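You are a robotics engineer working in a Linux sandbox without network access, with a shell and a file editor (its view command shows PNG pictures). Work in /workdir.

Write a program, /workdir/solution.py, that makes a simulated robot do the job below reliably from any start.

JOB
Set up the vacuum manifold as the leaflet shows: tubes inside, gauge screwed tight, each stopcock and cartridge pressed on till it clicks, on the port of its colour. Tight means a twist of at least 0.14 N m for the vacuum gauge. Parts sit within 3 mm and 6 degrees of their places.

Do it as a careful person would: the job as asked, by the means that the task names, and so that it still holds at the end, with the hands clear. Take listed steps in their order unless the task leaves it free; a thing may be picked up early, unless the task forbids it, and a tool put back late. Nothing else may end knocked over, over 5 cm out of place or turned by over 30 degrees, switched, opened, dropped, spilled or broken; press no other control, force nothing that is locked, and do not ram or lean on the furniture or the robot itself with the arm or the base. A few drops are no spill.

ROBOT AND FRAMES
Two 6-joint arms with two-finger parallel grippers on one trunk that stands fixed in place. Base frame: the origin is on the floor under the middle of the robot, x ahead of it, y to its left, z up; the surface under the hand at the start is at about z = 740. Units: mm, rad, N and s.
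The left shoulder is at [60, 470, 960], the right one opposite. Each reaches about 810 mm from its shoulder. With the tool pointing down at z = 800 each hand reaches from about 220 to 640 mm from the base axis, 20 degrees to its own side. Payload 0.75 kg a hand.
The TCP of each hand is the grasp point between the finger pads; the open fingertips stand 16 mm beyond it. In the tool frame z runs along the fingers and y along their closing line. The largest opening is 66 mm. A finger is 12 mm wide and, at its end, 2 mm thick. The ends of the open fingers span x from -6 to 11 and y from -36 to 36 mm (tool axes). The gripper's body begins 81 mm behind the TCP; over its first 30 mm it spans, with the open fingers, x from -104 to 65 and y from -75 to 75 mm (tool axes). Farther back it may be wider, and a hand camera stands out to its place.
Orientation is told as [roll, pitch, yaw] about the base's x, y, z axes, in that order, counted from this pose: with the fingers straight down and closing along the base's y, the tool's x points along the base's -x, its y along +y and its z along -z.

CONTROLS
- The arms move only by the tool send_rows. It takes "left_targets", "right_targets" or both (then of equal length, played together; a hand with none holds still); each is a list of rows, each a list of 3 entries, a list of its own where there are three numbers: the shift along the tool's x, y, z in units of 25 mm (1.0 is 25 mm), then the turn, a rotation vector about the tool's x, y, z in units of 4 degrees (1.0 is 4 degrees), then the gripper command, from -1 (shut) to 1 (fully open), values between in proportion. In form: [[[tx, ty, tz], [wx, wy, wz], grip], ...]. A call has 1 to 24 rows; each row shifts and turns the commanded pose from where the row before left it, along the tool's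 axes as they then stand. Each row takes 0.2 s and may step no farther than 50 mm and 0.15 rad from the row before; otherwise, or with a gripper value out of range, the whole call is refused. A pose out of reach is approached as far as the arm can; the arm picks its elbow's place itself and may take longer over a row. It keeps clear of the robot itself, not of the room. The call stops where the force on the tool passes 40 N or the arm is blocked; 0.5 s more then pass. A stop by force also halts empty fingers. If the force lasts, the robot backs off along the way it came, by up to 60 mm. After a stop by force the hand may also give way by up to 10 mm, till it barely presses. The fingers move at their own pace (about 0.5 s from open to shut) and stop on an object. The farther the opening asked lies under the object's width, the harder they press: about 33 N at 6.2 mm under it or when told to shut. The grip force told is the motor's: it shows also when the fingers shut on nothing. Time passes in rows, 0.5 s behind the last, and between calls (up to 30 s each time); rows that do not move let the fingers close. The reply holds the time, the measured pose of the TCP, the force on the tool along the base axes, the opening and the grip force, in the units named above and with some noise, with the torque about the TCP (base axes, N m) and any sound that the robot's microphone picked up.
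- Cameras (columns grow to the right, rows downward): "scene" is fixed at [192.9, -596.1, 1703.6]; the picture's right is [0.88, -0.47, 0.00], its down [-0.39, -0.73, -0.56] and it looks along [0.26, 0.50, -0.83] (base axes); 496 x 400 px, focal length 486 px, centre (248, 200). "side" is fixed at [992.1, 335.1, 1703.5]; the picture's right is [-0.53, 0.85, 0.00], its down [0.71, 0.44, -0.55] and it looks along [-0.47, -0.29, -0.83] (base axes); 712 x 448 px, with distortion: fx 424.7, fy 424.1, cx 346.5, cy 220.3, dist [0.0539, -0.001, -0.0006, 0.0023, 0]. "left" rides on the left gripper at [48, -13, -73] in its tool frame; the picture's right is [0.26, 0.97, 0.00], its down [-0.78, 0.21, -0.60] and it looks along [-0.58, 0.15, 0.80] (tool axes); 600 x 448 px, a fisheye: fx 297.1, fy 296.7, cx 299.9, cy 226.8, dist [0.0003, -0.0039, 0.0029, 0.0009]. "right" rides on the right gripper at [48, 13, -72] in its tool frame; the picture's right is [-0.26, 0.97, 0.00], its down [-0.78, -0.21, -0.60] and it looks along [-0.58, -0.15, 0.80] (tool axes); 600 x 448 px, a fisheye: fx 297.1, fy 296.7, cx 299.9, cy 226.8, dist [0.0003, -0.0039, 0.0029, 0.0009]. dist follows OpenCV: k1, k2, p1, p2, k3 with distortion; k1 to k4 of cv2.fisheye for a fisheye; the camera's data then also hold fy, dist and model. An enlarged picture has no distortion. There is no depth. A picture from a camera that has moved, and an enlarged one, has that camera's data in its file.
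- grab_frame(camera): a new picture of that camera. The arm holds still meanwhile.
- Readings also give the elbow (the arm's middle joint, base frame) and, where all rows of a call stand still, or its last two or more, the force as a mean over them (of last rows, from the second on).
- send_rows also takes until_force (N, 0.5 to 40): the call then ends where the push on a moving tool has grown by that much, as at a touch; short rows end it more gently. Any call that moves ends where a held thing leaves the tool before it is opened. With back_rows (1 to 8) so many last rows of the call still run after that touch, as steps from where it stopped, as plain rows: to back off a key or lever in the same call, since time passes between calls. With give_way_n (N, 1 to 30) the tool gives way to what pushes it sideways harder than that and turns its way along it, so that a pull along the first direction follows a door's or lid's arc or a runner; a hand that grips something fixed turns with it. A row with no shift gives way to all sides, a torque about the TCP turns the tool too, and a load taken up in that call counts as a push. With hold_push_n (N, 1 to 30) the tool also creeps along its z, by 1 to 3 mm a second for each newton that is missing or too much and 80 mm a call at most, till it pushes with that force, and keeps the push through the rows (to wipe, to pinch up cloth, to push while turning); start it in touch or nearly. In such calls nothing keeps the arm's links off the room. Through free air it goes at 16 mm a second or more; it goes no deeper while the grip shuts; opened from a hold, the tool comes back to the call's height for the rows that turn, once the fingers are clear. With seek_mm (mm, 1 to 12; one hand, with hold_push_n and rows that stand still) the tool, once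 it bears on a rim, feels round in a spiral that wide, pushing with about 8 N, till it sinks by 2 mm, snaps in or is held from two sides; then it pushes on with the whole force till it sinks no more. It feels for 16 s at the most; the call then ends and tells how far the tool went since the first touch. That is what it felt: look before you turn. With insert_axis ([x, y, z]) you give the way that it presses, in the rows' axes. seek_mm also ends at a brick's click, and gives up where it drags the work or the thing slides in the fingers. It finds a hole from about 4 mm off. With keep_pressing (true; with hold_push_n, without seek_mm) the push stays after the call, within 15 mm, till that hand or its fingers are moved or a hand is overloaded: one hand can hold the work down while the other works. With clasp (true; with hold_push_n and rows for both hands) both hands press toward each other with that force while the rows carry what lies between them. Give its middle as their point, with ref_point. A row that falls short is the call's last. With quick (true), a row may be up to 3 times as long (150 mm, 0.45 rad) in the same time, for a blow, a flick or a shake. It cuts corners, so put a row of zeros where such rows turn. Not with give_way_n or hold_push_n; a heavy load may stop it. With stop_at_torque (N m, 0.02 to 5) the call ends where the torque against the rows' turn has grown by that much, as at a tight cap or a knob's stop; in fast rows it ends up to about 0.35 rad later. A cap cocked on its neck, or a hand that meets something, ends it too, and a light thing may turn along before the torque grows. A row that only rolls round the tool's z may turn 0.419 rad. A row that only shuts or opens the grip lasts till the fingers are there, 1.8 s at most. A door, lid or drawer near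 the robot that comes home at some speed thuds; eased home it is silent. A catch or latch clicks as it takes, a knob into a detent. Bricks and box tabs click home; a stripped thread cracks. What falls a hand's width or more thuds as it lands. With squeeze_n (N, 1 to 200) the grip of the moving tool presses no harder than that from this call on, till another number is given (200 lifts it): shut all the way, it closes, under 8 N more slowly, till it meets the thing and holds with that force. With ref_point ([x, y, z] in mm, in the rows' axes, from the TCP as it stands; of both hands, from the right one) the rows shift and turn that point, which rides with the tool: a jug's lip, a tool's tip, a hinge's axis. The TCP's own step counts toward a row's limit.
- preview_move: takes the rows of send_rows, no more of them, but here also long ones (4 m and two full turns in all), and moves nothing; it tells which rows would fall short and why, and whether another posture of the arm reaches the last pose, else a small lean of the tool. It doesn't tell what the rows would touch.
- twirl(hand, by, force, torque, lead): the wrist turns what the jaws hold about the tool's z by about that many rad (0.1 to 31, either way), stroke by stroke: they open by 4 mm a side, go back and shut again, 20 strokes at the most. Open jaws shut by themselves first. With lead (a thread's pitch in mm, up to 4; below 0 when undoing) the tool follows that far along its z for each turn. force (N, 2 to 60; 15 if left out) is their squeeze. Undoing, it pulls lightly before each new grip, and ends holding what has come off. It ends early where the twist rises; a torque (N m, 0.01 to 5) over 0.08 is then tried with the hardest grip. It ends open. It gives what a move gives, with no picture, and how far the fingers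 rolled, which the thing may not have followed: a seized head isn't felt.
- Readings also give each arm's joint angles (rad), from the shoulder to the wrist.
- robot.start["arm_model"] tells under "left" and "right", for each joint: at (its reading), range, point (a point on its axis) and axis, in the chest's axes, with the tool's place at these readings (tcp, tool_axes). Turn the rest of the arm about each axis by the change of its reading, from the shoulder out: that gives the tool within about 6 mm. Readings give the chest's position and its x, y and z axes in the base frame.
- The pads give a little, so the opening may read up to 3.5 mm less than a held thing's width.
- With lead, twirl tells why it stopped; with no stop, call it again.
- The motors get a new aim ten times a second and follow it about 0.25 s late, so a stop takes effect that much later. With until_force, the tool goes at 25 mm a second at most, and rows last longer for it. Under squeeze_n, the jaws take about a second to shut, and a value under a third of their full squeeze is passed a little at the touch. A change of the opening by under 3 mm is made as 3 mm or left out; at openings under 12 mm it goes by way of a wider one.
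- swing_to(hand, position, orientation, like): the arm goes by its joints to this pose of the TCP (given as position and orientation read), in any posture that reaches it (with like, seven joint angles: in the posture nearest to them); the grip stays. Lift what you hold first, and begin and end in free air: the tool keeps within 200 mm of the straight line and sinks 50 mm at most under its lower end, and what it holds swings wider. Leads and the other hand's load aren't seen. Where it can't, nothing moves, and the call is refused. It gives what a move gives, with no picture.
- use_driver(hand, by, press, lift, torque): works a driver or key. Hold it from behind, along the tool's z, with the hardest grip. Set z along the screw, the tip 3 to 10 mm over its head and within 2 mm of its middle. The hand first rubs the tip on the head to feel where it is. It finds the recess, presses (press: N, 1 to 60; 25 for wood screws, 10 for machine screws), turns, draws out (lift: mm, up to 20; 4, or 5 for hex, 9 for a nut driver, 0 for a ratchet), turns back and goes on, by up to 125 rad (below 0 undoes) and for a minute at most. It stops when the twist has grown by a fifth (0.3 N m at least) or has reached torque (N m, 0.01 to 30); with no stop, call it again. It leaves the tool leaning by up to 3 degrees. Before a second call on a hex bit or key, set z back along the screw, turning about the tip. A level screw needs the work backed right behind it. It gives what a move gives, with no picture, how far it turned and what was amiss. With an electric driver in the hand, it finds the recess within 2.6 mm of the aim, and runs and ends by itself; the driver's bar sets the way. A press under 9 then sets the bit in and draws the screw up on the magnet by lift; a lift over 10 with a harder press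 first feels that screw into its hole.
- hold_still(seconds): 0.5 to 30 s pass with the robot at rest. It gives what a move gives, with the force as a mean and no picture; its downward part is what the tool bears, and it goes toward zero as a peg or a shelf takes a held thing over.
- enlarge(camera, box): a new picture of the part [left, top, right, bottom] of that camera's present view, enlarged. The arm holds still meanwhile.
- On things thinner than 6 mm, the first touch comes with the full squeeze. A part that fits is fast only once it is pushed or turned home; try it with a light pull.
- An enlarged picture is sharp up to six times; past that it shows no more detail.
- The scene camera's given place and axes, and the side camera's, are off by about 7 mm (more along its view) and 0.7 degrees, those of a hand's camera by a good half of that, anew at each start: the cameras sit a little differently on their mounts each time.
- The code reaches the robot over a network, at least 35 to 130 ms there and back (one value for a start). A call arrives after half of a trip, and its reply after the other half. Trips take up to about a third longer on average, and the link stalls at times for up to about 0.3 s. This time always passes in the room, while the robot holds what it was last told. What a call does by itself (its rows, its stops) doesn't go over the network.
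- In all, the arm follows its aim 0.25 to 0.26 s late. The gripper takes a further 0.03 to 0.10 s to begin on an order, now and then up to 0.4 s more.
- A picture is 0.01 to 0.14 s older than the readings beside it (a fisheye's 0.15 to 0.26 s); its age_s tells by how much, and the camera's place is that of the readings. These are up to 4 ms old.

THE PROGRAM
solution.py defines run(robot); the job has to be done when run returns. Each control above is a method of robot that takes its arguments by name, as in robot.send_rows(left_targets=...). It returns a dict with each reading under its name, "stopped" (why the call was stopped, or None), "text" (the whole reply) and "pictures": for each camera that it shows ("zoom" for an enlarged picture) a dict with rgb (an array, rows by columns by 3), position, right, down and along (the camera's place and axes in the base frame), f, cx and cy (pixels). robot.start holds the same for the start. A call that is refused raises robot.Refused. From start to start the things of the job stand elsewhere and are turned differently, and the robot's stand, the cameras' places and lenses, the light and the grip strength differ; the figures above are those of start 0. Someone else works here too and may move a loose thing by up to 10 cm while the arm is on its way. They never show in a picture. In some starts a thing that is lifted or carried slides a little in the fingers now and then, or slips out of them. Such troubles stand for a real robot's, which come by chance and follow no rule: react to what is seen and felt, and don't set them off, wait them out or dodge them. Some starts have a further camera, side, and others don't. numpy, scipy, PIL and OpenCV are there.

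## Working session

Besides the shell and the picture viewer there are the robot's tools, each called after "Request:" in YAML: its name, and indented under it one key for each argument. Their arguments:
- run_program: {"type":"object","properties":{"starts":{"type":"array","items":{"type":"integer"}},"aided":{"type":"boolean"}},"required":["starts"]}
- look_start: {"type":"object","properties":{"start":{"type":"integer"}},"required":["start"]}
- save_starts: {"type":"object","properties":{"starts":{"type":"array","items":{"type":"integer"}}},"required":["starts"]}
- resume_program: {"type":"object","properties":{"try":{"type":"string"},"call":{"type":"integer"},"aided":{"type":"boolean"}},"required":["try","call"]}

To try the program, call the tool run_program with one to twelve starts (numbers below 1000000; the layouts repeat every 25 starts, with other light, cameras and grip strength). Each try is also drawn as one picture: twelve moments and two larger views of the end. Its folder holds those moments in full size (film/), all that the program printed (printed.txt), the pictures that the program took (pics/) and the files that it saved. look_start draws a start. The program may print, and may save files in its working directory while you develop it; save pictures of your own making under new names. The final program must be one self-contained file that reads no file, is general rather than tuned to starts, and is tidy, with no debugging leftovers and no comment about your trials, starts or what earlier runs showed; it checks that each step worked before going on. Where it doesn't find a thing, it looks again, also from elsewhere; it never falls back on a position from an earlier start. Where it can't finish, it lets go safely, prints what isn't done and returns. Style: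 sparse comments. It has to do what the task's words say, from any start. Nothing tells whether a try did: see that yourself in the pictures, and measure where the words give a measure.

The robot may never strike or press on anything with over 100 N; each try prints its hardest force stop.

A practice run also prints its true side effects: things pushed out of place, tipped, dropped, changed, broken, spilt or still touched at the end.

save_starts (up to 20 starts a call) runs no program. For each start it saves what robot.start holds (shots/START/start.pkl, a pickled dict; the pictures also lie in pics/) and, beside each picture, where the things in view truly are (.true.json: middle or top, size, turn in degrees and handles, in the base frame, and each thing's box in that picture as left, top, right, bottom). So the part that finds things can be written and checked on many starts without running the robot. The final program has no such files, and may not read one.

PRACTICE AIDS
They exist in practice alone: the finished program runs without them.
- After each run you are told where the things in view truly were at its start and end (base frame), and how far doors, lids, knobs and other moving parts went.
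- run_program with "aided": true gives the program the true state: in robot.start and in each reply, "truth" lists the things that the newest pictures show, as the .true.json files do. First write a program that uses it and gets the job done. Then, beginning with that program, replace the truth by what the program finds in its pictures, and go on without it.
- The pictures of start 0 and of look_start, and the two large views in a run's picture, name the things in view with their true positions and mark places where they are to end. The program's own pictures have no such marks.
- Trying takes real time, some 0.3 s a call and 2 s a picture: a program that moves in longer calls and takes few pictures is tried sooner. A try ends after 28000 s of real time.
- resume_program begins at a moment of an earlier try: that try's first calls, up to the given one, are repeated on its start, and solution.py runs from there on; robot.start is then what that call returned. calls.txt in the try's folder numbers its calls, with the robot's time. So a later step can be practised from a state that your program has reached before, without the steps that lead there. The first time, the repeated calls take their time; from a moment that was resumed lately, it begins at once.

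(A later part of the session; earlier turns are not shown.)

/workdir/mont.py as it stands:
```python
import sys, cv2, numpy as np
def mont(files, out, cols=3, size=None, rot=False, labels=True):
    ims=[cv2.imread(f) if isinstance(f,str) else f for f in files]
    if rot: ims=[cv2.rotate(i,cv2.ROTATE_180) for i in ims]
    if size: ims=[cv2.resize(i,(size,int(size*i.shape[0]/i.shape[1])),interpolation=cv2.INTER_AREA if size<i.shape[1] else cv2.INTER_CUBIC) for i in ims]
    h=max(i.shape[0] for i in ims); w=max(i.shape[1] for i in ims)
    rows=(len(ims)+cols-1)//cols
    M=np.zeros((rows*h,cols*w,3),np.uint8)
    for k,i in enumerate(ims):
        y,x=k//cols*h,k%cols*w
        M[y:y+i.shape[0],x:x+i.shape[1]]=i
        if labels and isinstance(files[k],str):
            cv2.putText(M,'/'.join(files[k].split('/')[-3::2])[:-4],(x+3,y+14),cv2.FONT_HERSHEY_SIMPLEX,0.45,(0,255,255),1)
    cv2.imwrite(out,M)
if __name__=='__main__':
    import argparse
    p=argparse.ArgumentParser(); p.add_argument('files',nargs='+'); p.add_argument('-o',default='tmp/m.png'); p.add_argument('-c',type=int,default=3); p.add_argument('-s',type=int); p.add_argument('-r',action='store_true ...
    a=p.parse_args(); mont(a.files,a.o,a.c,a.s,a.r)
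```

View /workdir/runs/068_start175/film.png

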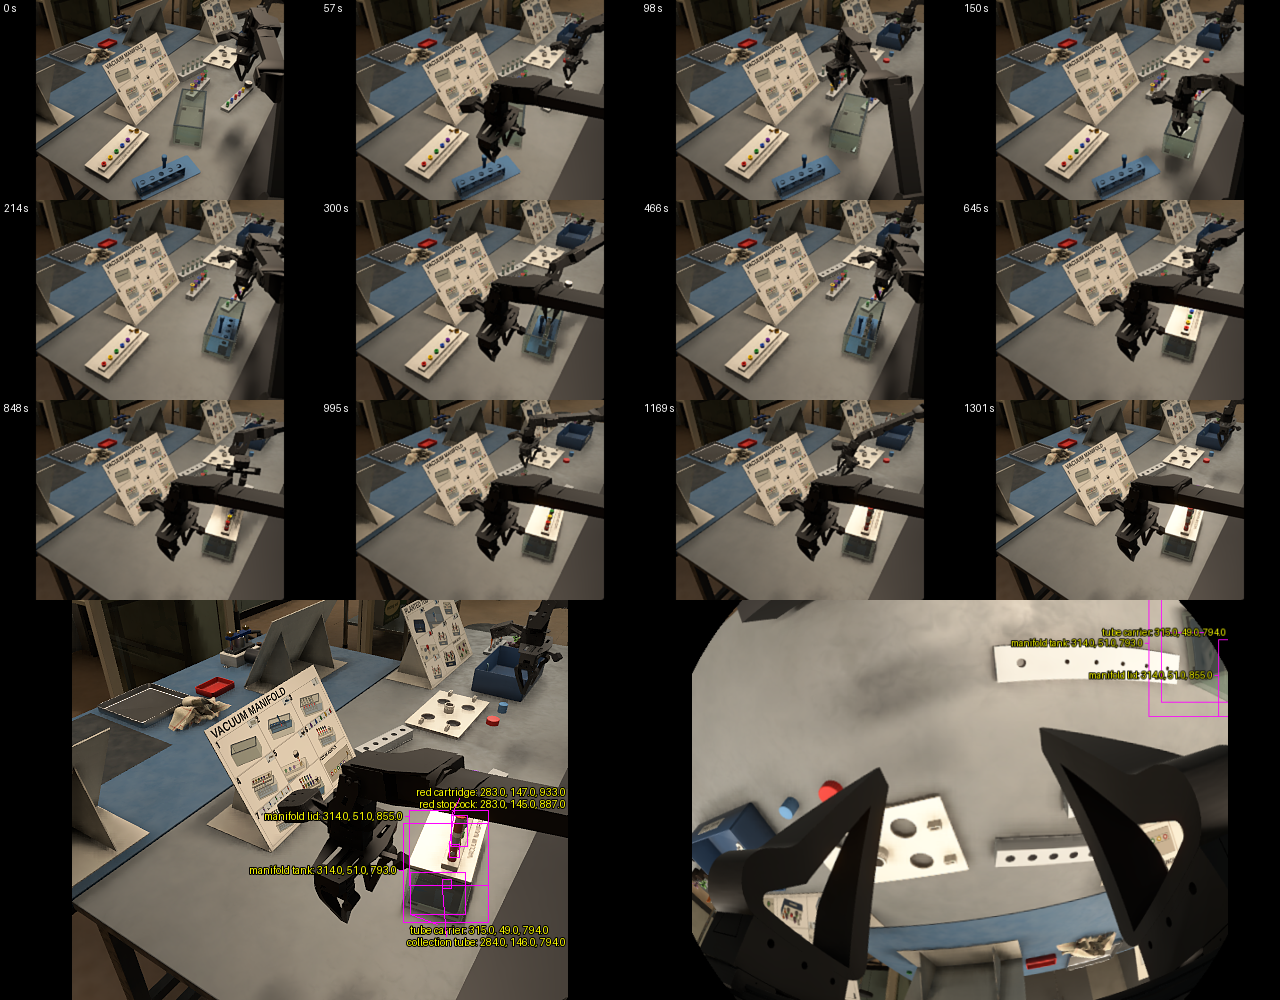

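Request:
run_program:
  starts: [176,177,178,179,180,181,182,183,184,185,186,187]
  aided: false

```text
start 176: the program ran to its end; ended at 1296 s after 618 calls; force stops 0; side effects: none; picture: runs/069_start176/film.png
truly, at the start (base frame, mm): manifold tank middle [452.0, 61.0, 793.0], turned -76.0 degrees; tube carrier middle [382.0, 381.0, 786.0], turned -72.0 degrees; manifold lid middle [626.0, 384.0, 763.0], turned -88.0 degrees; collection tube middle [651.0, -254.0, 787.0], turned -80.0 degrees; collection tube middle [658.0, -294.0, 787.0], turned -80.0 degrees; collection tube middle [664.0, -333.0, 787.0], turned -80.0 degrees; collection tube middle [671.0, -372.0, 787.0], turned -80.0 degrees; collection tube middle [678.0, -412.0, 787.0], turned -80.0 degrees; red stopcock middle [339.0, -247.0, 764.0], turned -73.0 degrees; red cartridge middle [578.0, -275.0, 782.0], turned -86.0 degrees; yellow stopcock middle [363.0, -323.0, 764.0], turned -73.0 degrees; yellow cartridge middle [569.0, -155.0, 782.0], turned -86.0 degrees; green stopcock middle [315.0, -171.0, 764.0], turned -73.0 degrees; green cartridge middle [581.0, -315.0, 782.0], turned -86.0 degrees; blue stopcock middle [327.0, -209.0, 764.0], turned -73.0 degrees; blue cartridge middle [575.0, -235.0, 782.0], turned -86.0 degrees
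truly, at the end (base frame, mm): manifold tank middle [333.0, 23.0, 793.0], turned -75.0 degrees; tube carrier middle [334.0, 23.0, 794.0], turned -75.0 degrees; manifold lid middle [332.0, 23.0, 855.0], turned -75.0 degrees; collection tube middle [329.0, -19.0, 794.0], turned -91.0 degrees; collection tube middle [320.0, 15.0, 794.0], turned -69.0 degrees; collection tube middle [311.0, 48.0, 794.0], turned -65.0 degrees; collection tube middle [303.0, 83.0, 794.0], turned -91.0 degrees; collection tube middle [294.0, 117.0, 794.0], turned 5.0 degrees; red stopcock middle [292.0, 114.0, 887.0], turned -75.0 degrees; red cartridge middle [292.0, 116.0, 933.0], turned -115.0 degrees; yellow stopcock middle [301.0, 80.0, 887.0], turned -77.0 degrees; yellow cartridge middle [301.0, 82.0, 933.0], turned -99.0 degrees; green stopcock middle [311.0, 47.0, 887.0], turned -74.0 degrees; green cartridge middle [310.0, 48.0, 933.0], turned -64.0 degrees; blue stopcock middle [320.0, 13.0, 887.0], turned -75.0 degrees; blue cartridge middle [319.0, 14.0, 933.0], turned -64.0 degrees
The manifold is set up.

start 177: the program ran to its end; ended at 1266 s after 615 calls; force stops 0; side effects: none; picture: runs/069_start177/film.png
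truly, at the start (base frame, mm): manifold tank middle [473.0, 26.0, 793.0], turned -81.0 degrees; tube carrier middle [389.0, 352.0, 786.0], turned -68.0 degrees; manifold lid middle [635.0, 360.0, 763.0], turned -90.0 degrees; collection tube middle [690.0, -227.0, 787.0], turned -101.0 degrees; collection tube middle [682.0, -266.0, 787.0], turned -101.0 degrees; collection tube middle [674.0, -306.0, 787.0], turned -101.0 degrees; collection tube middle [666.0, -345.0, 787.0], turned -101.0 degrees; collection tube middle [658.0, -384.0, 787.0], turned -101.0 degrees; red stopcock middle [396.0, -243.0, 764.0], turned -79.0 degrees; red cartridge middle [575.0, -374.0, 782.0], turned -85.0 degrees; yellow stopcock middle [411.0, -321.0, 764.0], turned -79.0 degrees; yellow cartridge middle [566.0, -255.0, 782.0], turned -85.0 degrees; green stopcock middle [381.0, -164.0, 764.0], turned -79.0 degrees; green cartridge middle [579.0, -414.0, 782.0], turned -85.0 degrees; blue stopcock middle [388.0, -204.0, 764.0], turned -79.0 degrees; blue cartridge middle [572.0, -334.0, 782.0], turned -85.0 degrees
truly, at the end (base frame, mm): manifold tank middle [318.0, 14.0, 793.0], turned -80.0 degrees; tube carrier middle [319.0, 14.0, 794.0], turned -79.0 degrees; manifold lid middle [319.0, 14.0, 855.0], turned -80.0 degrees; collection tube middle [311.0, -28.0, 794.0], turned 3.0 degrees; collection tube middle [305.0, 6.0, 794.0], turned -109.0 degrees; collection tube middle [298.0, 40.0, 794.0], turned -8.0 degrees; collection tube middle [291.0, 75.0, 794.0], turned -7.0 degrees; collection tube middle [284.0, 109.0, 794.0], turned -19.0 degrees; red stopcock middle [286.0, 108.0, 887.0], turned -80.0 degrees; red cartridge middle [286.0, 109.0, 933.0], turned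 -110.0 degrees; yellow stopcock middle [293.0, 73.0, 887.0], turned -81.0 degrees; yellow cartridge middle [292.0, 75.0, 933.0], turned 7.0 degrees; green stopcock middle [299.0, 39.0, 887.0], turned -80.0 degrees; green cartridge middle [298.0, 41.0, 933.0], turned -59.0 degrees; blue stopcock middle [305.0, 4.0, 887.0], turned -80.0 degrees; blue cartridge middle [305.0, 6.0, 933.0], turned -69.0 degrees
The manifold is set up.

start 178: the program ran to its end; ended at 1375 s after 639 calls; force stops 0; side effects: none; picture: runs/069_start178/film.png
truly, at the start (base frame, mm): manifold tank middle [525.0, 33.0, 793.0], turned -71.0 degrees; tube carrier middle [401.0, 353.0, 786.0], turned -109.0 degrees; manifold lid middle [626.0, 368.0, 763.0], turned -92.0 degrees; collection tube middle [674.0, -257.0, 787.0], turned -95.0 degrees; collection tube middle [670.0, -297.0, 787.0], turned -95.0 degrees; collection tube middle [666.0, -337.0, 787.0], turned -95.0 degrees; collection tube middle [663.0, -376.0, 787.0], turned -95.0 degrees; collection tube middle [659.0, -416.0, 787.0], turned -95.0 degrees; red stopcock middle [341.0, -257.0, 764.0], turned -58.0 degrees; red cartridge middle [567.0, -380.0, 782.0], turned -89.0 degrees; yellow stopcock middle [383.0, -325.0, 764.0], turned -58.0 degrees; yellow cartridge middle [566.0, -260.0, 782.0], turned -89.0 degrees; green stopcock middle [299.0, -189.0, 764.0], turned -58.0 degrees; green cartridge middle [568.0, -420.0, 782.0], turned -89.0 degrees; blue stopcock middle [320.0, -223.0, 764.0], turned -58.0 degrees; blue cartridge middle [567.0, -340.0, 782.0], turned -89.0 degrees
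truly, at the end (base frame, mm): manifold tank middle [348.0, 19.0, 793.0], turned -71.0 degrees; tube carrier middle [349.0, 19.0, 794.0], turned -71.0 degrees; manifold lid middle [348.0, 18.0, 855.0], turned -71.0 degrees; collection tube middle [348.0, -25.0, 794.0], turned 9.0 degrees; collection tube middle [337.0, 9.0, 794.0], turned -90.0 degrees; collection tube middle [325.0, 42.0, 794.0], turned -101.0 degrees; collection tube middle [313.0, 75.0, 794.0], turned 40.0 degrees; collection tube middle [301.0, 108.0, 794.0], turned -11.0 degrees; red stopcock middle [301.0, 106.0, 887.0], turned -72.0 degrees; red cartridge middle [301.0, 107.0, 933.0], turned -111.0 degrees; yellow stopcock middle [313.0, 72.0, 887.0], turned -73.0 degrees; yellow cartridge middle [312.0, 74.0, 933.0], turned 9.0 degrees; green stopcock middle [325.0, 39.0, 887.0], turned -72.0 degrees; green cartridge middle [324.0, 41.0, 933.0], turned 0.0 degrees; blue stopcock middle [336.0, 6.0, 887.0], turned -71.0 degrees; blue cartridge middle [337.0, 8.0, 933.0], turned -59.0 degrees
The manifold is set up.

start 179: the program ran to its end; ended at 1270 s after 590 calls; force stops 0; side effects: none; picture: runs/069_start179/film.png
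truly, at the start (base frame, mm): manifold tank middle [470.0, 56.0, 793.0], turned -76.0 degrees; tube carrier middle [424.0, 378.0, 786.0], turned -103.0 degrees; manifold lid middle [619.0, 350.0, 763.0], turned -88.0 degrees; collection tube middle [633.0, -251.0, 787.0], turned -88.0 degrees; collection tube middle [634.0, -291.0, 787.0], turned -88.0 degrees; collection tube middle [636.0, -331.0, 787.0], turned -88.0 degrees; collection tube middle [637.0, -371.0, 787.0], turned -88.0 degrees; collection tube middle [638.0, -411.0, 787.0], turned -88.0 degrees; red stopcock middle [347.0, -275.0, 764.0], turned -102.0 degrees; red cartridge middle [548.0, -361.0, 782.0], turned -89.0 degrees; yellow stopcock middle [330.0, -353.0, 764.0], turned -102.0 degrees; yellow cartridge middle [545.0, -241.0, 782.0], turned -89.0 degrees; green stopcock middle [364.0, -197.0, 764.0], turned -102.0 degrees; green cartridge middle [549.0, -401.0, 782.0], turned -89.0 degrees; blue stopcock middle [355.0, -236.0, 764.0], turned -102.0 degrees; blue cartridge middle [547.0, -321.0, 782.0], turned -89.0 degrees
truly, at the end (base frame, mm): manifold tank middle [326.0, 22.0, 793.0], turned -75.0 degrees; tube carrier middle [327.0, 22.0, 794.0], turned -74.0 degrees; manifold lid middle [325.0, 22.0, 855.0], turned -75.0 degrees; collection tube middle [323.0, -20.0, 794.0], turned -93.0 degrees; collection tube middle [314.0, 13.0, 794.0], turned -104.0 degrees; collection tube middle [305.0, 46.0, 794.0], turned -102.0 degrees; collection tube middle [295.0, 82.0, 794.0], turned 36.0 degrees; collection tube middle [286.0, 114.0, 794.0], turned -14.0 degrees; red stopcock middle [284.0, 113.0, 887.0], turned -75.0 degrees; red cartridge middle [284.0, 114.0, 933.0],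 turned -114.0 degrees; yellow stopcock middle [294.0, 79.0, 887.0], turned -75.0 degrees; yellow cartridge middle [293.0, 81.0, 933.0], turned 4.0 degrees; green stopcock middle [303.0, 45.0, 887.0], turned -74.0 degrees; green cartridge middle [303.0, 47.0, 933.0], turned -64.0 degrees; blue stopcock middle [312.0, 11.0, 887.0], turned -74.0 degrees; blue cartridge middle [312.0, 13.0, 933.0], turned -75.0 degrees
The manifold is set up.

start 180: the program ran to its end; ended at 1296 s after 623 calls; force stops 0; side effects: none; picture: runs/069_start180/film.png
truly, at the start (base frame, mm): manifold tank middle [485.0, 64.0, 793.0], turned -88.0 degrees; tube carrier middle [430.0, 339.0, 786.0], turned -67.0 degrees; manifold lid middle [627.0, 363.0, 763.0], turned -91.0 degrees; collection tube middle [687.0, -268.0, 787.0], turned -107.0 degrees; collection tube middle [675.0, -306.0, 787.0], turned -107.0 degrees; collection tube middle [663.0, -344.0, 787.0], turned -107.0 degrees; collection tube middle [651.0, -382.0, 787.0], turned -107.0 degrees; collection tube middle [640.0, -420.0, 787.0], turned -107.0 degrees; red stopcock middle [426.0, -266.0, 764.0], turned -111.0 degrees; red cartridge middle [548.0, -380.0, 782.0], turned -93.0 degrees; yellow stopcock middle [397.0, -341.0, 764.0], turned -111.0 degrees; yellow cartridge middle [554.0, -260.0, 782.0], turned -93.0 degrees; green stopcock middle [455.0, -191.0, 764.0], turned -111.0 degrees; green cartridge middle [546.0, -420.0, 782.0], turned -93.0 degrees; blue stopcock middle [440.0, -229.0, 764.0], turned -111.0 degrees; blue cartridge middle [550.0, -340.0, 782.0], turned -93.0 degrees
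truly, at the end (base frame, mm): manifold tank middle [318.0, 9.0, 793.0], turned -89.0 degrees; tube carrier middle [318.0, 10.0, 794.0], turned -89.0 degrees; manifold lid middle [318.0, 9.0, 855.0], turned -90.0 degrees; collection tube middle [305.0, -30.0, 794.0], turned -27.0 degrees; collection tube middle [304.0, 4.0, 794.0], turned -118.0 degrees; collection tube middle [303.0, 40.0, 794.0], turned -17.0 degrees; collection tube middle [303.0, 75.0, 794.0], turned -29.0 degrees; collection tube middle [301.0, 110.0, 794.0], turned -48.0 degrees; red stopcock middle [302.0, 108.0, 887.0], turned -89.0 degrees; red cartridge middle [302.0, 109.0, 933.0], turned -110.0 degrees; yellow stopcock middle [303.0, 73.0, 887.0], turned -89.0 degrees; yellow cartridge middle [303.0, 74.0, 933.0], turned -99.0 degrees; green stopcock middle [303.0, 38.0, 887.0], turned -89.0 degrees; green cartridge middle [304.0, 39.0, 933.0], turned 2.0 degrees; blue stopcock middle [303.0, 3.0, 887.0], turned -90.0 degrees; blue cartridge middle [303.0, 4.0, 933.0], turned -80.0 degrees
The manifold is set up.

start 181: the program ran to its end; ended at 1289 s after 597 calls; force stops 0; side effects: none; picture: runs/069_start181/film.png
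truly, at the start (base frame, mm): manifold tank middle [513.0, 50.0, 793.0], turned -95.0 degrees; tube carrier middle [493.0, 382.0, 786.0], turned -92.0 degrees; manifold lid middle [626.0, 377.0, 763.0], turned -92.0 degrees; collection tube middle [632.0, -212.0, 787.0], turned -84.0 degrees; collection tube middle [636.0, -252.0, 787.0], turned -84.0 degrees; collection tube middle [640.0, -292.0, 787.0], turned -84.0 degrees; collection tube middle [644.0, -332.0, 787.0], turned -84.0 degrees; collection tube middle [648.0, -371.0, 787.0], turned -84.0 degrees; red stopcock middle [367.0, -256.0, 764.0], turned -109.0 degrees; red cartridge middle [562.0, -323.0, 782.0], turned -87.0 degrees; yellow stopcock middle [340.0, -332.0, 764.0], turned -109.0 degrees; yellow cartridge middle [557.0, -203.0, 782.0], turned -87.0 degrees; green stopcock middle [393.0, -181.0, 764.0], turned -109.0 degrees; green cartridge middle [564.0, -363.0, 782.0], turned -87.0 degrees; blue stopcock middle [380.0, -218.0, 764.0], turned -109.0 degrees; blue cartridge middle [560.0, -283.0, 782.0], turned -87.0 degrees
truly, at the end (base frame, mm): manifold tank middle [296.0, 13.0, 793.0], turned -90.0 degrees; tube carrier middle [296.0, 13.0, 794.0], turned -90.0 degrees; manifold lid middle [295.0, 12.0, 855.0], turned -90.0 degrees; collection tube middle [282.0, -28.0, 794.0], turned -10.0 degrees; collection tube middle [281.0, 8.0, 794.0], turned -120.0 degrees; collection tube middle [280.0, 43.0, 794.0], turned -19.0 degrees; collection tube middle [280.0, 79.0, 794.0], turned 12.0 degrees; collection tube middle [281.0, 113.0, 794.0], turned 20.0 degrees; red stopcock middle [279.0, 110.0, 887.0], turned -89.0 degrees; red cartridge middle [279.0, 112.0, 933.0], turned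 -110.0 degrees; yellow stopcock middle [279.0, 75.0, 887.0], turned -89.0 degrees; yellow cartridge middle [279.0, 77.0, 933.0], turned -99.0 degrees; green stopcock middle [280.0, 40.0, 887.0], turned -90.0 degrees; green cartridge middle [280.0, 42.0, 933.0], turned 1.0 degrees; blue stopcock middle [280.0, 5.0, 887.0], turned -89.0 degrees; blue cartridge middle [280.0, 7.0, 933.0], turned -69.0 degrees
The manifold is set up.

start 182: the program ran to its end; ended at 1319 s after 640 calls; force stops 0; side effects: none; picture: runs/069_start182/film.png
truly, at the start (base frame, mm): manifold tank middle [456.0, 4.0, 793.0], turned -95.0 degrees; tube carrier middle [379.0, 297.0, 786.0], turned -68.0 degrees; manifold lid middle [635.0, 360.0, 763.0], turned -90.0 degrees; collection tube middle [650.0, -185.0, 787.0], turned -88.0 degrees; collection tube middle [651.0, -225.0, 787.0], turned -88.0 degrees; collection tube middle [653.0, -265.0, 787.0], turned -88.0 degrees; collection tube middle [654.0, -305.0, 787.0], turned -88.0 degrees; collection tube middle [655.0, -345.0, 787.0], turned -88.0 degrees; red stopcock middle [374.0, -249.0, 764.0], turned -64.0 degrees; red cartridge middle [562.0, -377.0, 782.0], turned -95.0 degrees; yellow stopcock middle [409.0, -321.0, 764.0], turned -64.0 degrees; yellow cartridge middle [574.0, -258.0, 782.0], turned -95.0 degrees; green stopcock middle [338.0, -178.0, 764.0], turned -64.0 degrees; green cartridge middle [559.0, -417.0, 782.0], turned -95.0 degrees; blue stopcock middle [356.0, -213.0, 764.0], turned -64.0 degrees; blue cartridge middle [566.0, -337.0, 782.0], turned -95.0 degrees
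truly, at the end (base frame, mm): manifold tank middle [288.0, 9.0, 793.0], turned -90.0 degrees; tube carrier middle [288.0, 10.0, 794.0], turned -90.0 degrees; manifold lid middle [287.0, 9.0, 855.0], turned -90.0 degrees; collection tube middle [273.0, -31.0, 794.0], turned -20.0 degrees; collection tube middle [274.0, 5.0, 794.0], turned -109.0 degrees; collection tube middle [274.0, 40.0, 794.0], turned -13.0 degrees; collection tube middle [275.0, 75.0, 794.0], turned -19.0 degrees; collection tube middle [274.0, 110.0, 794.0], turned -14.0 degrees; red stopcock middle [273.0, 108.0, 887.0], turned -91.0 degrees; red cartridge middle [273.0, 109.0, 933.0], turned -107.0 degrees; yellow stopcock middle [273.0, 73.0, 887.0], turned -92.0 degrees; yellow cartridge middle [273.0, 74.0, 933.0], turned -99.0 degrees; green stopcock middle [272.0, 38.0, 887.0], turned -91.0 degrees; green cartridge middle [273.0, 39.0, 933.0], turned -60.0 degrees; blue stopcock middle [272.0, 3.0, 887.0], turned -91.0 degrees; blue cartridge middle [273.0, 5.0, 933.0], turned -56.0 degrees
The manifold is set up.

start 183: the program ran to its end; ended at 1294 s after 630 calls; force stops 0; side effects: none; picture: runs/069_start183/film.png
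truly, at the start (base frame, mm): manifold tank middle [509.0, 68.0, 793.0], turned -61.0 degrees; tube carrier middle [480.0, 378.0, 786.0], turned -87.0 degrees; manifold lid middle [626.0, 365.0, 763.0], turned -91.0 degrees; collection tube middle [662.0, -187.0, 787.0], turned -94.0 degrees; collection tube middle [659.0, -227.0, 787.0], turned -94.0 degrees; collection tube middle [656.0, -267.0, 787.0], turned -94.0 degrees; collection tube middle [653.0, -307.0, 787.0], turned -94.0 degrees; collection tube middle [650.0, -347.0, 787.0], turned -94.0 degrees; red stopcock middle [424.0, -201.0, 764.0], turned -96.0 degrees; red cartridge middle [573.0, -328.0, 782.0], turned -81.0 degrees; yellow stopcock middle [416.0, -281.0, 764.0], turned -96.0 degrees; yellow cartridge middle [554.0, -209.0, 782.0], turned -81.0 degrees; green stopcock middle [433.0, -122.0, 764.0], turned -96.0 degrees; green cartridge middle [580.0, -367.0, 782.0], turned -81.0 degrees; blue stopcock middle [429.0, -162.0, 764.0], turned -96.0 degrees; blue cartridge middle [567.0, -288.0, 782.0], turned -81.0 degrees
truly, at the end (base frame, mm): manifold tank middle [310.0, 14.0, 793.0], turned -85.0 degrees; tube carrier middle [311.0, 13.0, 794.0], turned -85.0 degrees; manifold lid middle [310.0, 14.0, 855.0], turned -85.0 degrees; collection tube middle [299.0, -27.0, 794.0], turned -5.0 degrees; collection tube middle [297.0, 6.0, 794.0], turned -115.0 degrees; collection tube middle [293.0, 41.0, 794.0], turned -13.0 degrees; collection tube middle [289.0, 76.0, 794.0], turned -14.0 degrees; collection tube middle [286.0, 111.0, 794.0], turned -25.0 degrees; red stopcock middle [286.0, 111.0, 887.0], turned -85.0 degrees; red cartridge middle [286.0, 112.0, 933.0], turned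 -115.0 degrees; yellow stopcock middle [289.0, 76.0, 887.0], turned -85.0 degrees; yellow cartridge middle [289.0, 77.0, 933.0], turned 4.0 degrees; green stopcock middle [292.0, 41.0, 887.0], turned -85.0 degrees; green cartridge middle [292.0, 43.0, 933.0], turned -52.0 degrees; blue stopcock middle [295.0, 6.0, 887.0], turned -85.0 degrees; blue cartridge middle [295.0, 8.0, 933.0], turned -64.0 degrees
The manifold is set up.

start 184: the program ran to its end; ended at 1315 s after 606 calls; force stops 0; side effects: none; picture: runs/069_start184/film.png
truly, at the start (base frame, mm): manifold tank middle [497.0, 49.0, 793.0], turned -71.0 degrees; tube carrier middle [441.0, 332.0, 786.0], turned -88.0 degrees; manifold lid middle [621.0, 379.0, 763.0], turned -88.0 degrees; collection tube middle [682.0, -249.0, 787.0], turned -78.0 degrees; collection tube middle [690.0, -288.0, 787.0], turned -78.0 degrees; collection tube middle [699.0, -327.0, 787.0], turned -78.0 degrees; collection tube middle [707.0, -366.0, 787.0], turned -78.0 degrees; collection tube middle [716.0, -405.0, 787.0], turned -78.0 degrees; red stopcock middle [371.0, -274.0, 764.0], turned -69.0 degrees; red cartridge middle [593.0, -343.0, 782.0], turned -98.0 degrees; yellow stopcock middle [400.0, -348.0, 764.0], turned -69.0 degrees; yellow cartridge middle [609.0, -224.0, 782.0], turned -98.0 degrees; green stopcock middle [342.0, -199.0, 764.0], turned -69.0 degrees; green cartridge middle [588.0, -383.0, 782.0], turned -98.0 degrees; blue stopcock middle [357.0, -236.0, 764.0], turned -69.0 degrees; blue cartridge middle [598.0, -303.0, 782.0], turned -98.0 degrees
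truly, at the end (base frame, mm): manifold tank middle [328.0, 28.0, 793.0], turned -74.0 degrees; tube carrier middle [329.0, 27.0, 794.0], turned -74.0 degrees; manifold lid middle [329.0, 27.0, 855.0], turned -74.0 degrees; collection tube middle [326.0, -15.0, 794.0], turned 16.0 degrees; collection tube middle [317.0, 19.0, 794.0], turned -62.0 degrees; collection tube middle [307.0, 52.0, 794.0], turned -53.0 degrees; collection tube middle [297.0, 86.0, 794.0], turned 37.0 degrees; collection tube middle [288.0, 119.0, 794.0], turned 34.0 degrees; red stopcock middle [288.0, 117.0, 887.0], turned -75.0 degrees; red cartridge middle [287.0, 119.0, 933.0], turned -114.0 degrees; yellow stopcock middle [297.0, 84.0, 887.0], turned -76.0 degrees; yellow cartridge middle [297.0, 85.0, 933.0], turned -96.0 degrees; green stopcock middle [307.0, 50.0, 887.0], turned -74.0 degrees; green cartridge middle [307.0, 52.0, 933.0], turned -63.0 degrees; blue stopcock middle [317.0, 16.0, 887.0], turned -74.0 degrees; blue cartridge middle [316.0, 18.0, 933.0], turned -63.0 degrees
The manifold is set up.

start 185: the program ran to its end; ended at 1303 s after 631 calls; force stops 0; side effects: none; picture: runs/069_start185/film.png
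truly, at the start (base frame, mm): manifold tank middle [538.0, 40.0, 793.0], turned -101.0 degrees; tube carrier middle [420.0, 361.0, 786.0], turned -109.0 degrees; manifold lid middle [621.0, 363.0, 763.0], turned -88.0 degrees; collection tube middle [651.0, -233.0, 787.0], turned -74.0 degrees; collection tube middle [662.0, -272.0, 787.0], turned -74.0 degrees; collection tube middle [673.0, -310.0, 787.0], turned -74.0 degrees; collection tube middle [684.0, -349.0, 787.0], turned -74.0 degrees; collection tube middle [694.0, -387.0, 787.0], turned -74.0 degrees; red stopcock middle [383.0, -255.0, 764.0], turned -87.0 degrees; red cartridge middle [581.0, -321.0, 782.0], turned -91.0 degrees; yellow stopcock middle [387.0, -335.0, 764.0], turned -87.0 degrees; yellow cartridge middle [584.0, -201.0, 782.0], turned -91.0 degrees; green stopcock middle [379.0, -176.0, 764.0], turned -87.0 degrees; green cartridge middle [580.0, -361.0, 782.0], turned -91.0 degrees; blue stopcock middle [381.0, -216.0, 764.0], turned -87.0 degrees; blue cartridge middle [582.0, -281.0, 782.0], turned -91.0 degrees
truly, at the end (base frame, mm): manifold tank middle [311.0, 9.0, 793.0], turned -90.0 degrees; tube carrier middle [311.0, 10.0, 794.0], turned -91.0 degrees; manifold lid middle [310.0, 9.0, 855.0], turned -91.0 degrees; collection tube middle [296.0, -31.0, 794.0], turned -2.0 degrees; collection tube middle [296.0, 6.0, 794.0], turned -99.0 degrees; collection tube middle [297.0, 40.0, 794.0], turned 9.0 degrees; collection tube middle [297.0, 75.0, 794.0], turned 30.0 degrees; collection tube middle [298.0, 110.0, 794.0], turned 20.0 degrees; red stopcock middle [296.0, 108.0, 887.0], turned -91.0 degrees; red cartridge middle [296.0, 109.0, 933.0], turned -111.0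 degrees; yellow stopcock middle [296.0, 73.0, 887.0], turned -92.0 degrees; yellow cartridge middle [296.0, 75.0, 933.0], turned -99.0 degrees; green stopcock middle [295.0, 38.0, 887.0], turned -91.0 degrees; green cartridge middle [295.0, 39.0, 933.0], turned -31.0 degrees; blue stopcock middle [295.0, 3.0, 887.0], turned -91.0 degrees; blue cartridge middle [295.0, 4.0, 933.0], turned -70.0 degrees
The manifold is set up.

start 186: the program ran to its end; ended at 1322 s after 611 calls; force stops 0; side effects: none; picture: runs/069_start186/film.png
truly, at the start (base frame, mm): manifold tank middle [458.0, 19.0, 793.0], turned -92.0 degrees; tube carrier middle [450.0, 383.0, 786.0], turned -117.0 degrees; manifold lid middle [635.0, 360.0, 763.0], turned -90.0 degrees; collection tube middle [626.0, -219.0, 787.0], turned -87.0 degrees; collection tube middle [627.0, -259.0, 787.0], turned -87.0 degrees; collection tube middle [629.0, -299.0, 787.0], turned -87.0 degrees; collection tube middle [631.0, -339.0, 787.0], turned -87.0 degrees; collection tube middle [633.0, -379.0, 787.0], turned -87.0 degrees; red stopcock middle [419.0, -236.0, 764.0], turned -89.0 degrees; red cartridge middle [559.0, -293.0, 782.0], turned -87.0 degrees; yellow stopcock middle [420.0, -316.0, 764.0], turned -89.0 degrees; yellow cartridge middle [554.0, -173.0, 782.0], turned -87.0 degrees; green stopcock middle [418.0, -156.0, 764.0], turned -89.0 degrees; green cartridge middle [561.0, -333.0, 782.0], turned -87.0 degrees; blue stopcock middle [419.0, -196.0, 764.0], turned -89.0 degrees; blue cartridge middle [557.0, -253.0, 782.0], turned -87.0 degrees
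truly, at the end (base frame, mm): manifold tank middle [305.0, 8.0, 793.0], turned -90.0 degrees; tube carrier middle [305.0, 9.0, 794.0], turned -90.0 degrees; manifold lid middle [304.0, 7.0, 855.0], turned -90.0 degrees; collection tube middle [289.0, -31.0, 794.0], turned -10.0 degrees; collection tube middle [290.0, 4.0, 794.0], turned -120.0 degrees; collection tube middle [289.0, 38.0, 794.0], turned -19.0 degrees; collection tube middle [290.0, 74.0, 794.0], turned -19.0 degrees; collection tube middle [289.0, 109.0, 794.0], turned -13.0 degrees; red stopcock middle [289.0, 106.0, 887.0], turned -91.0 degrees; red cartridge middle [289.0, 107.0, 933.0], turned -110.0 degrees; yellow stopcock middle [289.0, 71.0, 887.0], turned -91.0 degrees; yellow cartridge middle [289.0, 72.0, 933.0], turned -98.0 degrees; green stopcock middle [289.0, 36.0, 887.0], turned -90.0 degrees; green cartridge middle [289.0, 37.0, 933.0], turned -59.0 degrees; blue stopcock middle [289.0, 1.0, 887.0], turned -90.0 degrees; blue cartridge middle [289.0, 2.0, 933.0], turned -69.0 degrees
The manifold is set up.

start 187: the program ran to its end; ended at 1245 s after 603 calls; force stops 0; side effects: none; picture: runs/069_start187/film.png
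truly, at the start (base frame, mm): manifold tank middle [479.0, 62.0, 793.0], turned -100.0 degrees; tube carrier middle [445.0, 390.0, 786.0], turned -69.0 degrees; manifold lid middle [630.0, 371.0, 763.0], turned -91.0 degrees; collection tube middle [661.0, -169.0, 787.0], turned -88.0 degrees; collection tube middle [662.0, -209.0, 787.0], turned -88.0 degrees; collection tube middle [664.0, -249.0, 787.0], turned -88.0 degrees; collection tube middle [666.0, -289.0, 787.0], turned -88.0 degrees; collection tube middle [667.0, -329.0, 787.0], turned -88.0 degrees; red stopcock middle [393.0, -216.0, 764.0], turned -86.0 degrees; red cartridge middle [556.0, -273.0, 782.0], turned -98.0 degrees; yellow stopcock middle [399.0, -296.0, 764.0], turned -86.0 degrees; yellow cartridge middle [572.0, -154.0, 782.0], turned -98.0 degrees; green stopcock middle [388.0, -136.0, 764.0], turned -86.0 degrees; green cartridge middle [551.0, -312.0, 782.0], turned -98.0 degrees; blue stopcock middle [390.0, -176.0, 764.0], turned -86.0 degrees; blue cartridge middle [562.0, -233.0, 782.0], turned -98.0 degrees
truly, at the end (base frame, mm): manifold tank middle [334.0, 42.0, 793.0], turned -76.0 degrees; tube carrier middle [335.0, 43.0, 794.0], turned -75.0 degrees; manifold lid middle [333.0, 43.0, 855.0], turned -76.0 degrees; collection tube middle [331.0, -1.0, 794.0], turned -95.0 degrees; collection tube middle [323.0, 34.0, 794.0], turned -96.0 degrees; collection tube middle [313.0, 69.0, 794.0], turned -4.0 degrees; collection tube middle [305.0, 101.0, 794.0], turned 35.0 degrees; collection tube middle [295.0, 136.0, 794.0], turned 26.0 degrees; red stopcock middle [294.0, 135.0, 887.0], turned -75.0 degrees; red cartridge middle [293.0, 136.0, 933.0], turned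 -116.0 degrees; yellow stopcock middle [302.0, 101.0, 887.0], turned -77.0 degrees; yellow cartridge middle [302.0, 102.0, 933.0], turned -116.0 degrees; green stopcock middle [311.0, 67.0, 887.0], turned -76.0 degrees; green cartridge middle [311.0, 68.0, 933.0], turned -91.0 degrees; blue stopcock middle [320.0, 33.0, 887.0], turned -76.0 degrees; blue cartridge middle [318.0, 35.0, 933.0], turned -76.0 degrees
The manifold is set up.
```

```bash
cd /workdir && md5sum solution.py core.py tmp/final_068.py && python3 mont.py $(for s in 176 177 178 179 180 181 182 183 184 185 186 187; do ls runs/069_start$s/pics/*zoom.png | tail -1; done) -o tmp/a.png -c 4 -s 460; ls runs/069_start176; cat tmp/end068.py
```

```text
a9a4424d3ff76dc562ea42556e30e02e  solution.py
a9a4424d3ff76dc562ea42556e30e02e  core.py
a9a4424d3ff76dc562ea42556e30e02e  tmp/final_068.py
calls.txt
film
film.png
pics
printed.txt
solution.py
import sys; sys.path.insert(0,'/workdir')
from core import *
# tank, carrier, lid (x y yaw); tubes x y; (stopcock x y yaw, cartridge x y) red..blue
D={163:"336 22 -74;336 23 -75;335 21 -75;332 -19 323 14 313 48 304 81 294 116;294 111 -74 294 113 304 78 -76 303 79 313 44 -75 313 46 322 10 -74 322 12",
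164:"313 18 -80;314 19 -80;315 17 -80;306 -23 300 12 294 46 288 80 282 116;283 112 -81 283 113 289 77 -82 289 79 295 43 -81 295 44 301 8 -80 301 10",
165:"321 77 -79;321 78 -79;320 78 -79;314 35 307 70 300 104 293 138 287 173;288 172 -79 287 173 294 137 -79 293 140 300 103 -80 300 104 307 68 -80 307 70",
166:"301 8 -91;301 7 -91;302 7 -91;286 -32 286 2 287 38 288 73 288 108;289 105 -91 289 107 288 70 -92 288 72 287 35 -91 288 36 287 0 -91 287 2",
167:"354 26 -61;354 26 -61;354 25 -61;361 -17 344 15 327 46 309 76 293 107;293 104 -61 292 105 310 73 -63 309 75 327 43 -62 326 44 344 12 -61 343 14",
168:"329 13 -85;329 14 -85;328 14 -85;318 -28 315 6 311 42 308 77 305 112;304 110 -86 304 112 307 76 -86 307 77 311 41 -85 310 43 314 6 -85 314 8",
169:"313 8 -91;314 7 -91;312 7 -91;298 -33 298 2 299 37 300 73 300 108;298 105 -92 298 107 298 70 -93 298 72 298 35 -92 298 37 297 0 -92 297 2",
171:"332 20 -76;332 20 -76;331 18 -76;328 -23 319 11 310 44 301 79 293 113;292 110 -75 292 112 301 76 -76 301 78 310 42 -76 309 44 318 8 -75 318 10",
172:"333 19 -75;334 20 -75;335 18 -75;330 -22 320 11 312 45 303 79 293 112;294 109 -75 294 111 304 75 -75 303 77 313 41 -75 313 43 322 8 -75 322 9",
173:"349 20 -65;349 20 -65;350 20 -65;353 -23 338 10 323 41 308 72 293 105;296 103 -65 295 104 311 71 -66 310 73 325 39 -66 325 41 340 7 -65 339 9",
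174:"370 29 -61;370 29 -61;369 28 -61;376 -14 359 17 343 48 326 78 308 109;308 106 -62 308 108 325 76 -63 325 77 342 45 -62 342 47 360 15 -61 359 16",
175:"314 51 -80;315 49 -80;314 51 -80;307 7 302 41 295 76 290 110 284 146;283 145 -80 283 147 289 111 -81 289 112 295 76 -80 295 78 301 42 -80 301 43"}
for s,t in D.items():
    k,c,l,tb,p=[np.array(x.split(),float) for x in t.split(';')]
    F=lambda v:inv(shift(v[0],v[1],0)@spin(v[2])); xy=lambda T,q:apply(T,[*q,0])[:2]
    tb=tb.reshape(5,2)[::-1]; p=p.reshape(4,5); n=np.linalg.norm
    print(s,'carrier %.1f lid %.1f'%(n(c[:2]-k[:2]),n(l[:2]-k[:2])),'tubes/carrier %.1f /tank %.1f'%tuple(max(n(xy(F(v),q)-P) for q,P in zip(tb,PORTS)) for v in (c,k)),
      'cocks %.1f yaw %d cartridges %.1f'%(max(n(xy(F(l),q[:2])-np.add(P,(2,0))) for q,P in zip(p,PORTS)),max(abs(p[:,2]-l[2])),max(n(xy(F(l),q[3:])-P) for q,P in zip(p,PORTS))))
```

View /workdir/tmp/a.png

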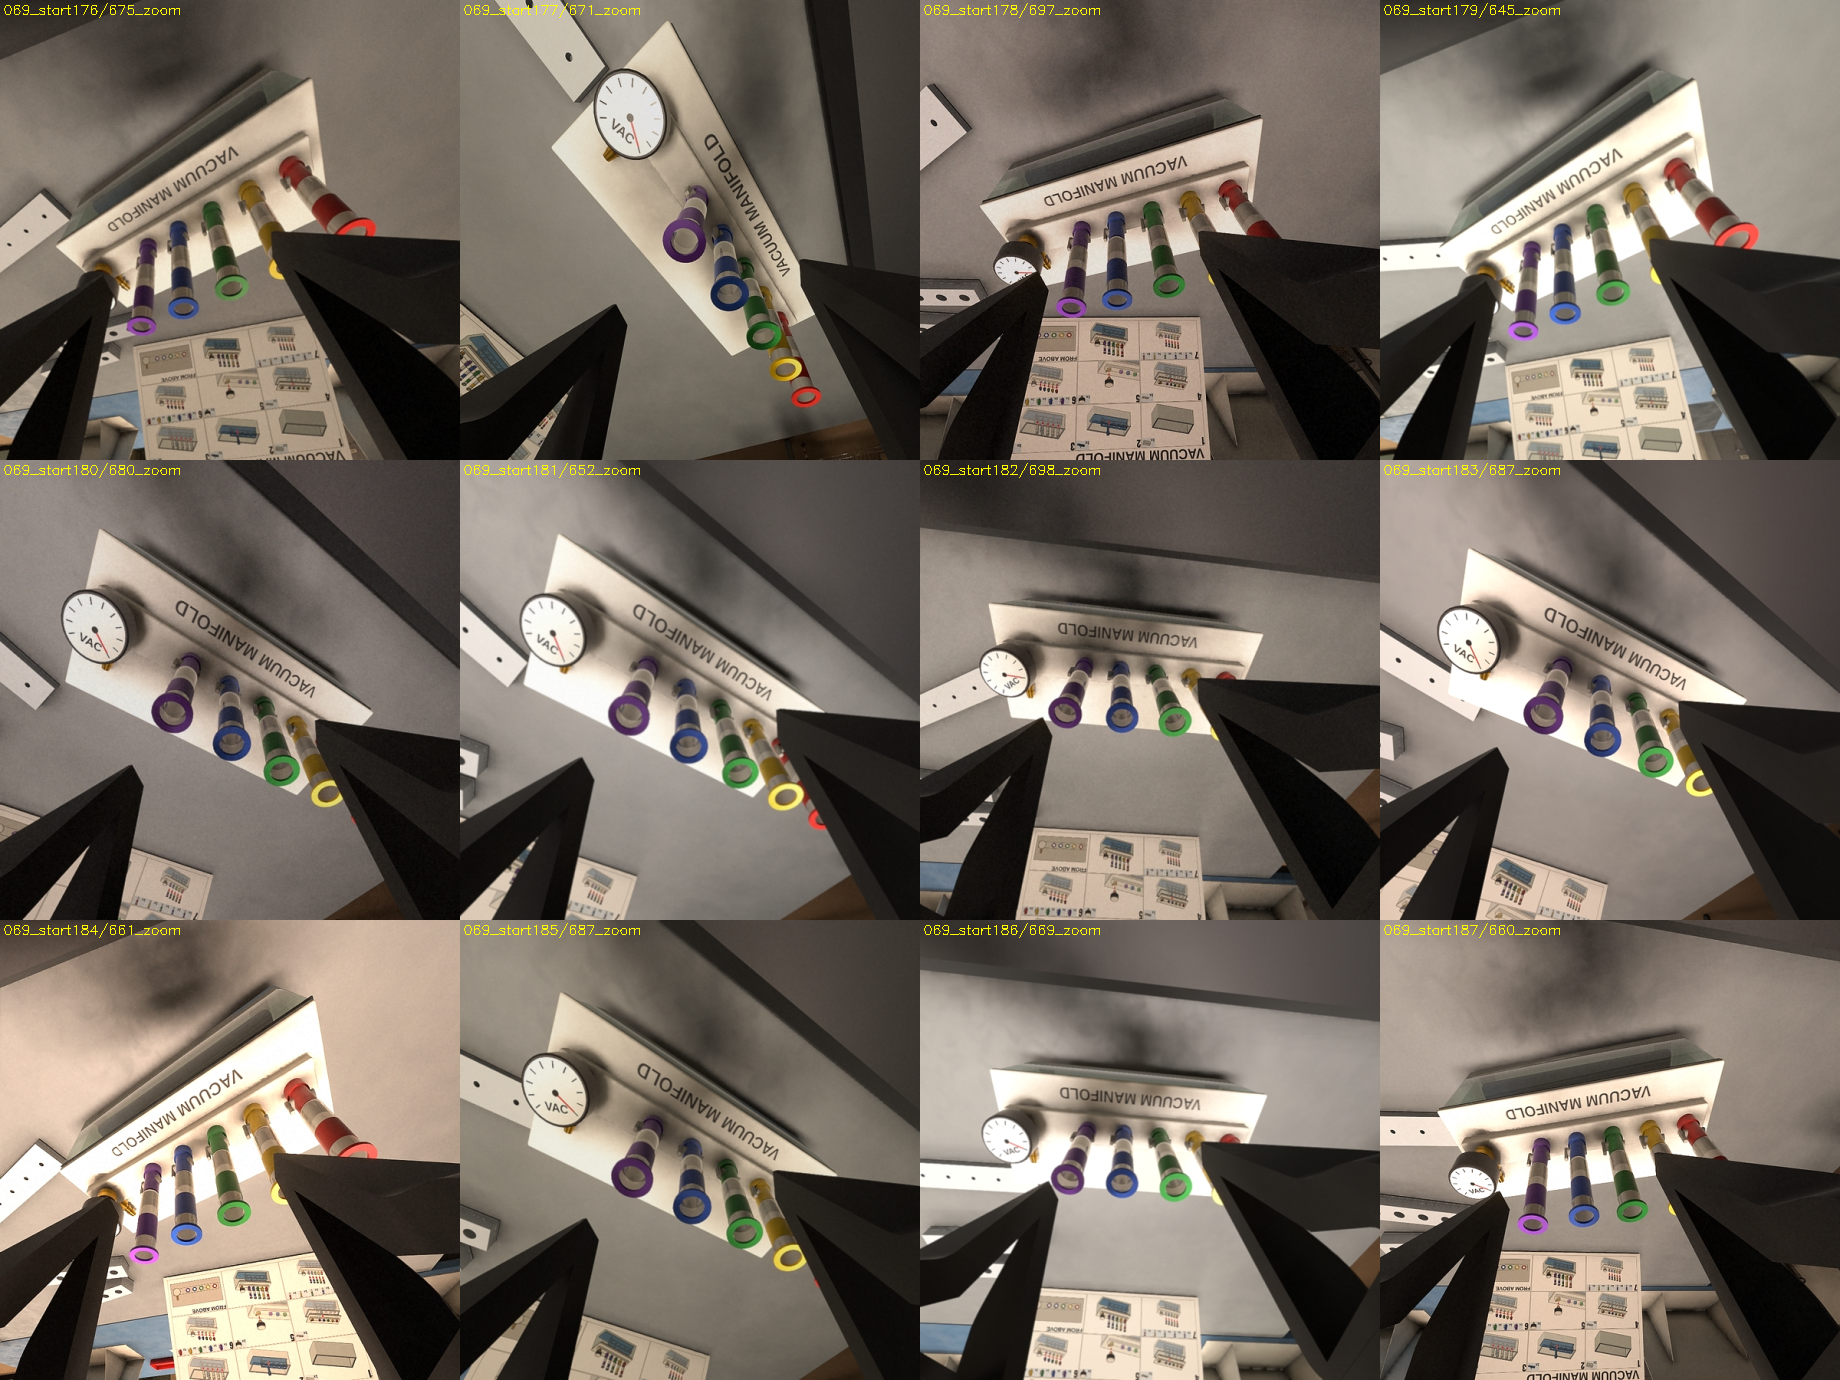

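```bash
cd /workdir && for s in 176 177 178 179 180 181 182 183 184 185 186 187; do echo "== $s: $(md5sum < runs/069_start$s/solution.py | cut -c1-8) $(tr '\n' '|' < runs/069_start$s/printed.txt | cut -c1-300) clicks: $(grep -ci click runs/069_start$s/calls.txt)"; done; ls runs/069_start180/film; tail -5 runs/069_start180/calls.txt | cut -c1-250; cat mont.py | head -30
```

```text
== 176: a9a4424d The manifold is set up.| clicks: 0
== 177: a9a4424d The manifold is set up.| clicks: 0
== 178: a9a4424d The manifold is set up.| clicks: 0
== 179: a9a4424d The manifold is set up.| clicks: 0
== 180: a9a4424d The manifold is set up.| clicks: 0
== 181: a9a4424d The manifold is set up.| clicks: 0
== 182: a9a4424d The manifold is set up.| clicks: 0
== 183: a9a4424d The manifold is set up.| clicks: 0
== 184: a9a4424d The manifold is set up.| clicks: 0
== 185: a9a4424d The manifold is set up.| clicks: 0
== 186: a9a4424d The manifold is set up.| clicks: 0
== 187: a9a4424d The manifold is set up.| clicks: 0
00_0s.png
01_48s.png
02_92s.png
03_153s.png
04_216s.png
05_312s.png
06_430s.png
07_601s.png
08_788s.png
09_981s.png
10_1147s.png
11_1296s.png
619 1273.9 s send_rows
620 1274.0 s enlarge
621 1283.7 s send_rows
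622 1283.8 s enlarge
623 1295.8 s send_rows
import sys, cv2, numpy as np
def mont(files, out, cols=3, size=None, rot=False, labels=True):
    ims=[cv2.imread(f) if isinstance(f,str) else f for f in files]
    if rot: ims=[cv2.rotate(i,cv2.ROTATE_180) for i in ims]
    if size: ims=[cv2.resize(i,(size,int(size*i.shape[0]/i.shape[1])),interpolation=cv2.INTER_AREA if size<i.shape[1] else cv2.INTER_CUBIC) for i in ims]
    h=max(i.shape[0] for i in ims); w=max(i.shape[1] for i in ims)
    rows=(len(ims)+cols-1)//cols
    M=np.zeros((rows*h,cols*w,3),np.uint8)
    for k,i in enumerate(ims):
        y,x=k//cols*h,k%cols*w
        M[y:y+i.shape[0],x:x+i.shape[1]]=i
        if labels and isinstance(files[k],str):
            cv2.putText(M,'/'.join(files[k].split('/')[-3::2])[:-4],(x+3,y+14),cv2.FONT_HERSHEY_SIMPLEX,0.45,(0,255,255),1)
    cv2.imwrite(out,M)
if __name__=='__main__':
    import argparse
    p=argparse.ArgumentParser(); p.add_argument('files',nargs='+'); p.add_argument('-o',default='tmp/m.png'); p.add_argument('-c',type=int,default=3); p.add_argument('-s',type=int); p.add_argument('-r',action='store_true')
    a=p.parse_args(); mont(a.files,a.o,a.c,a.s,a.r)
```

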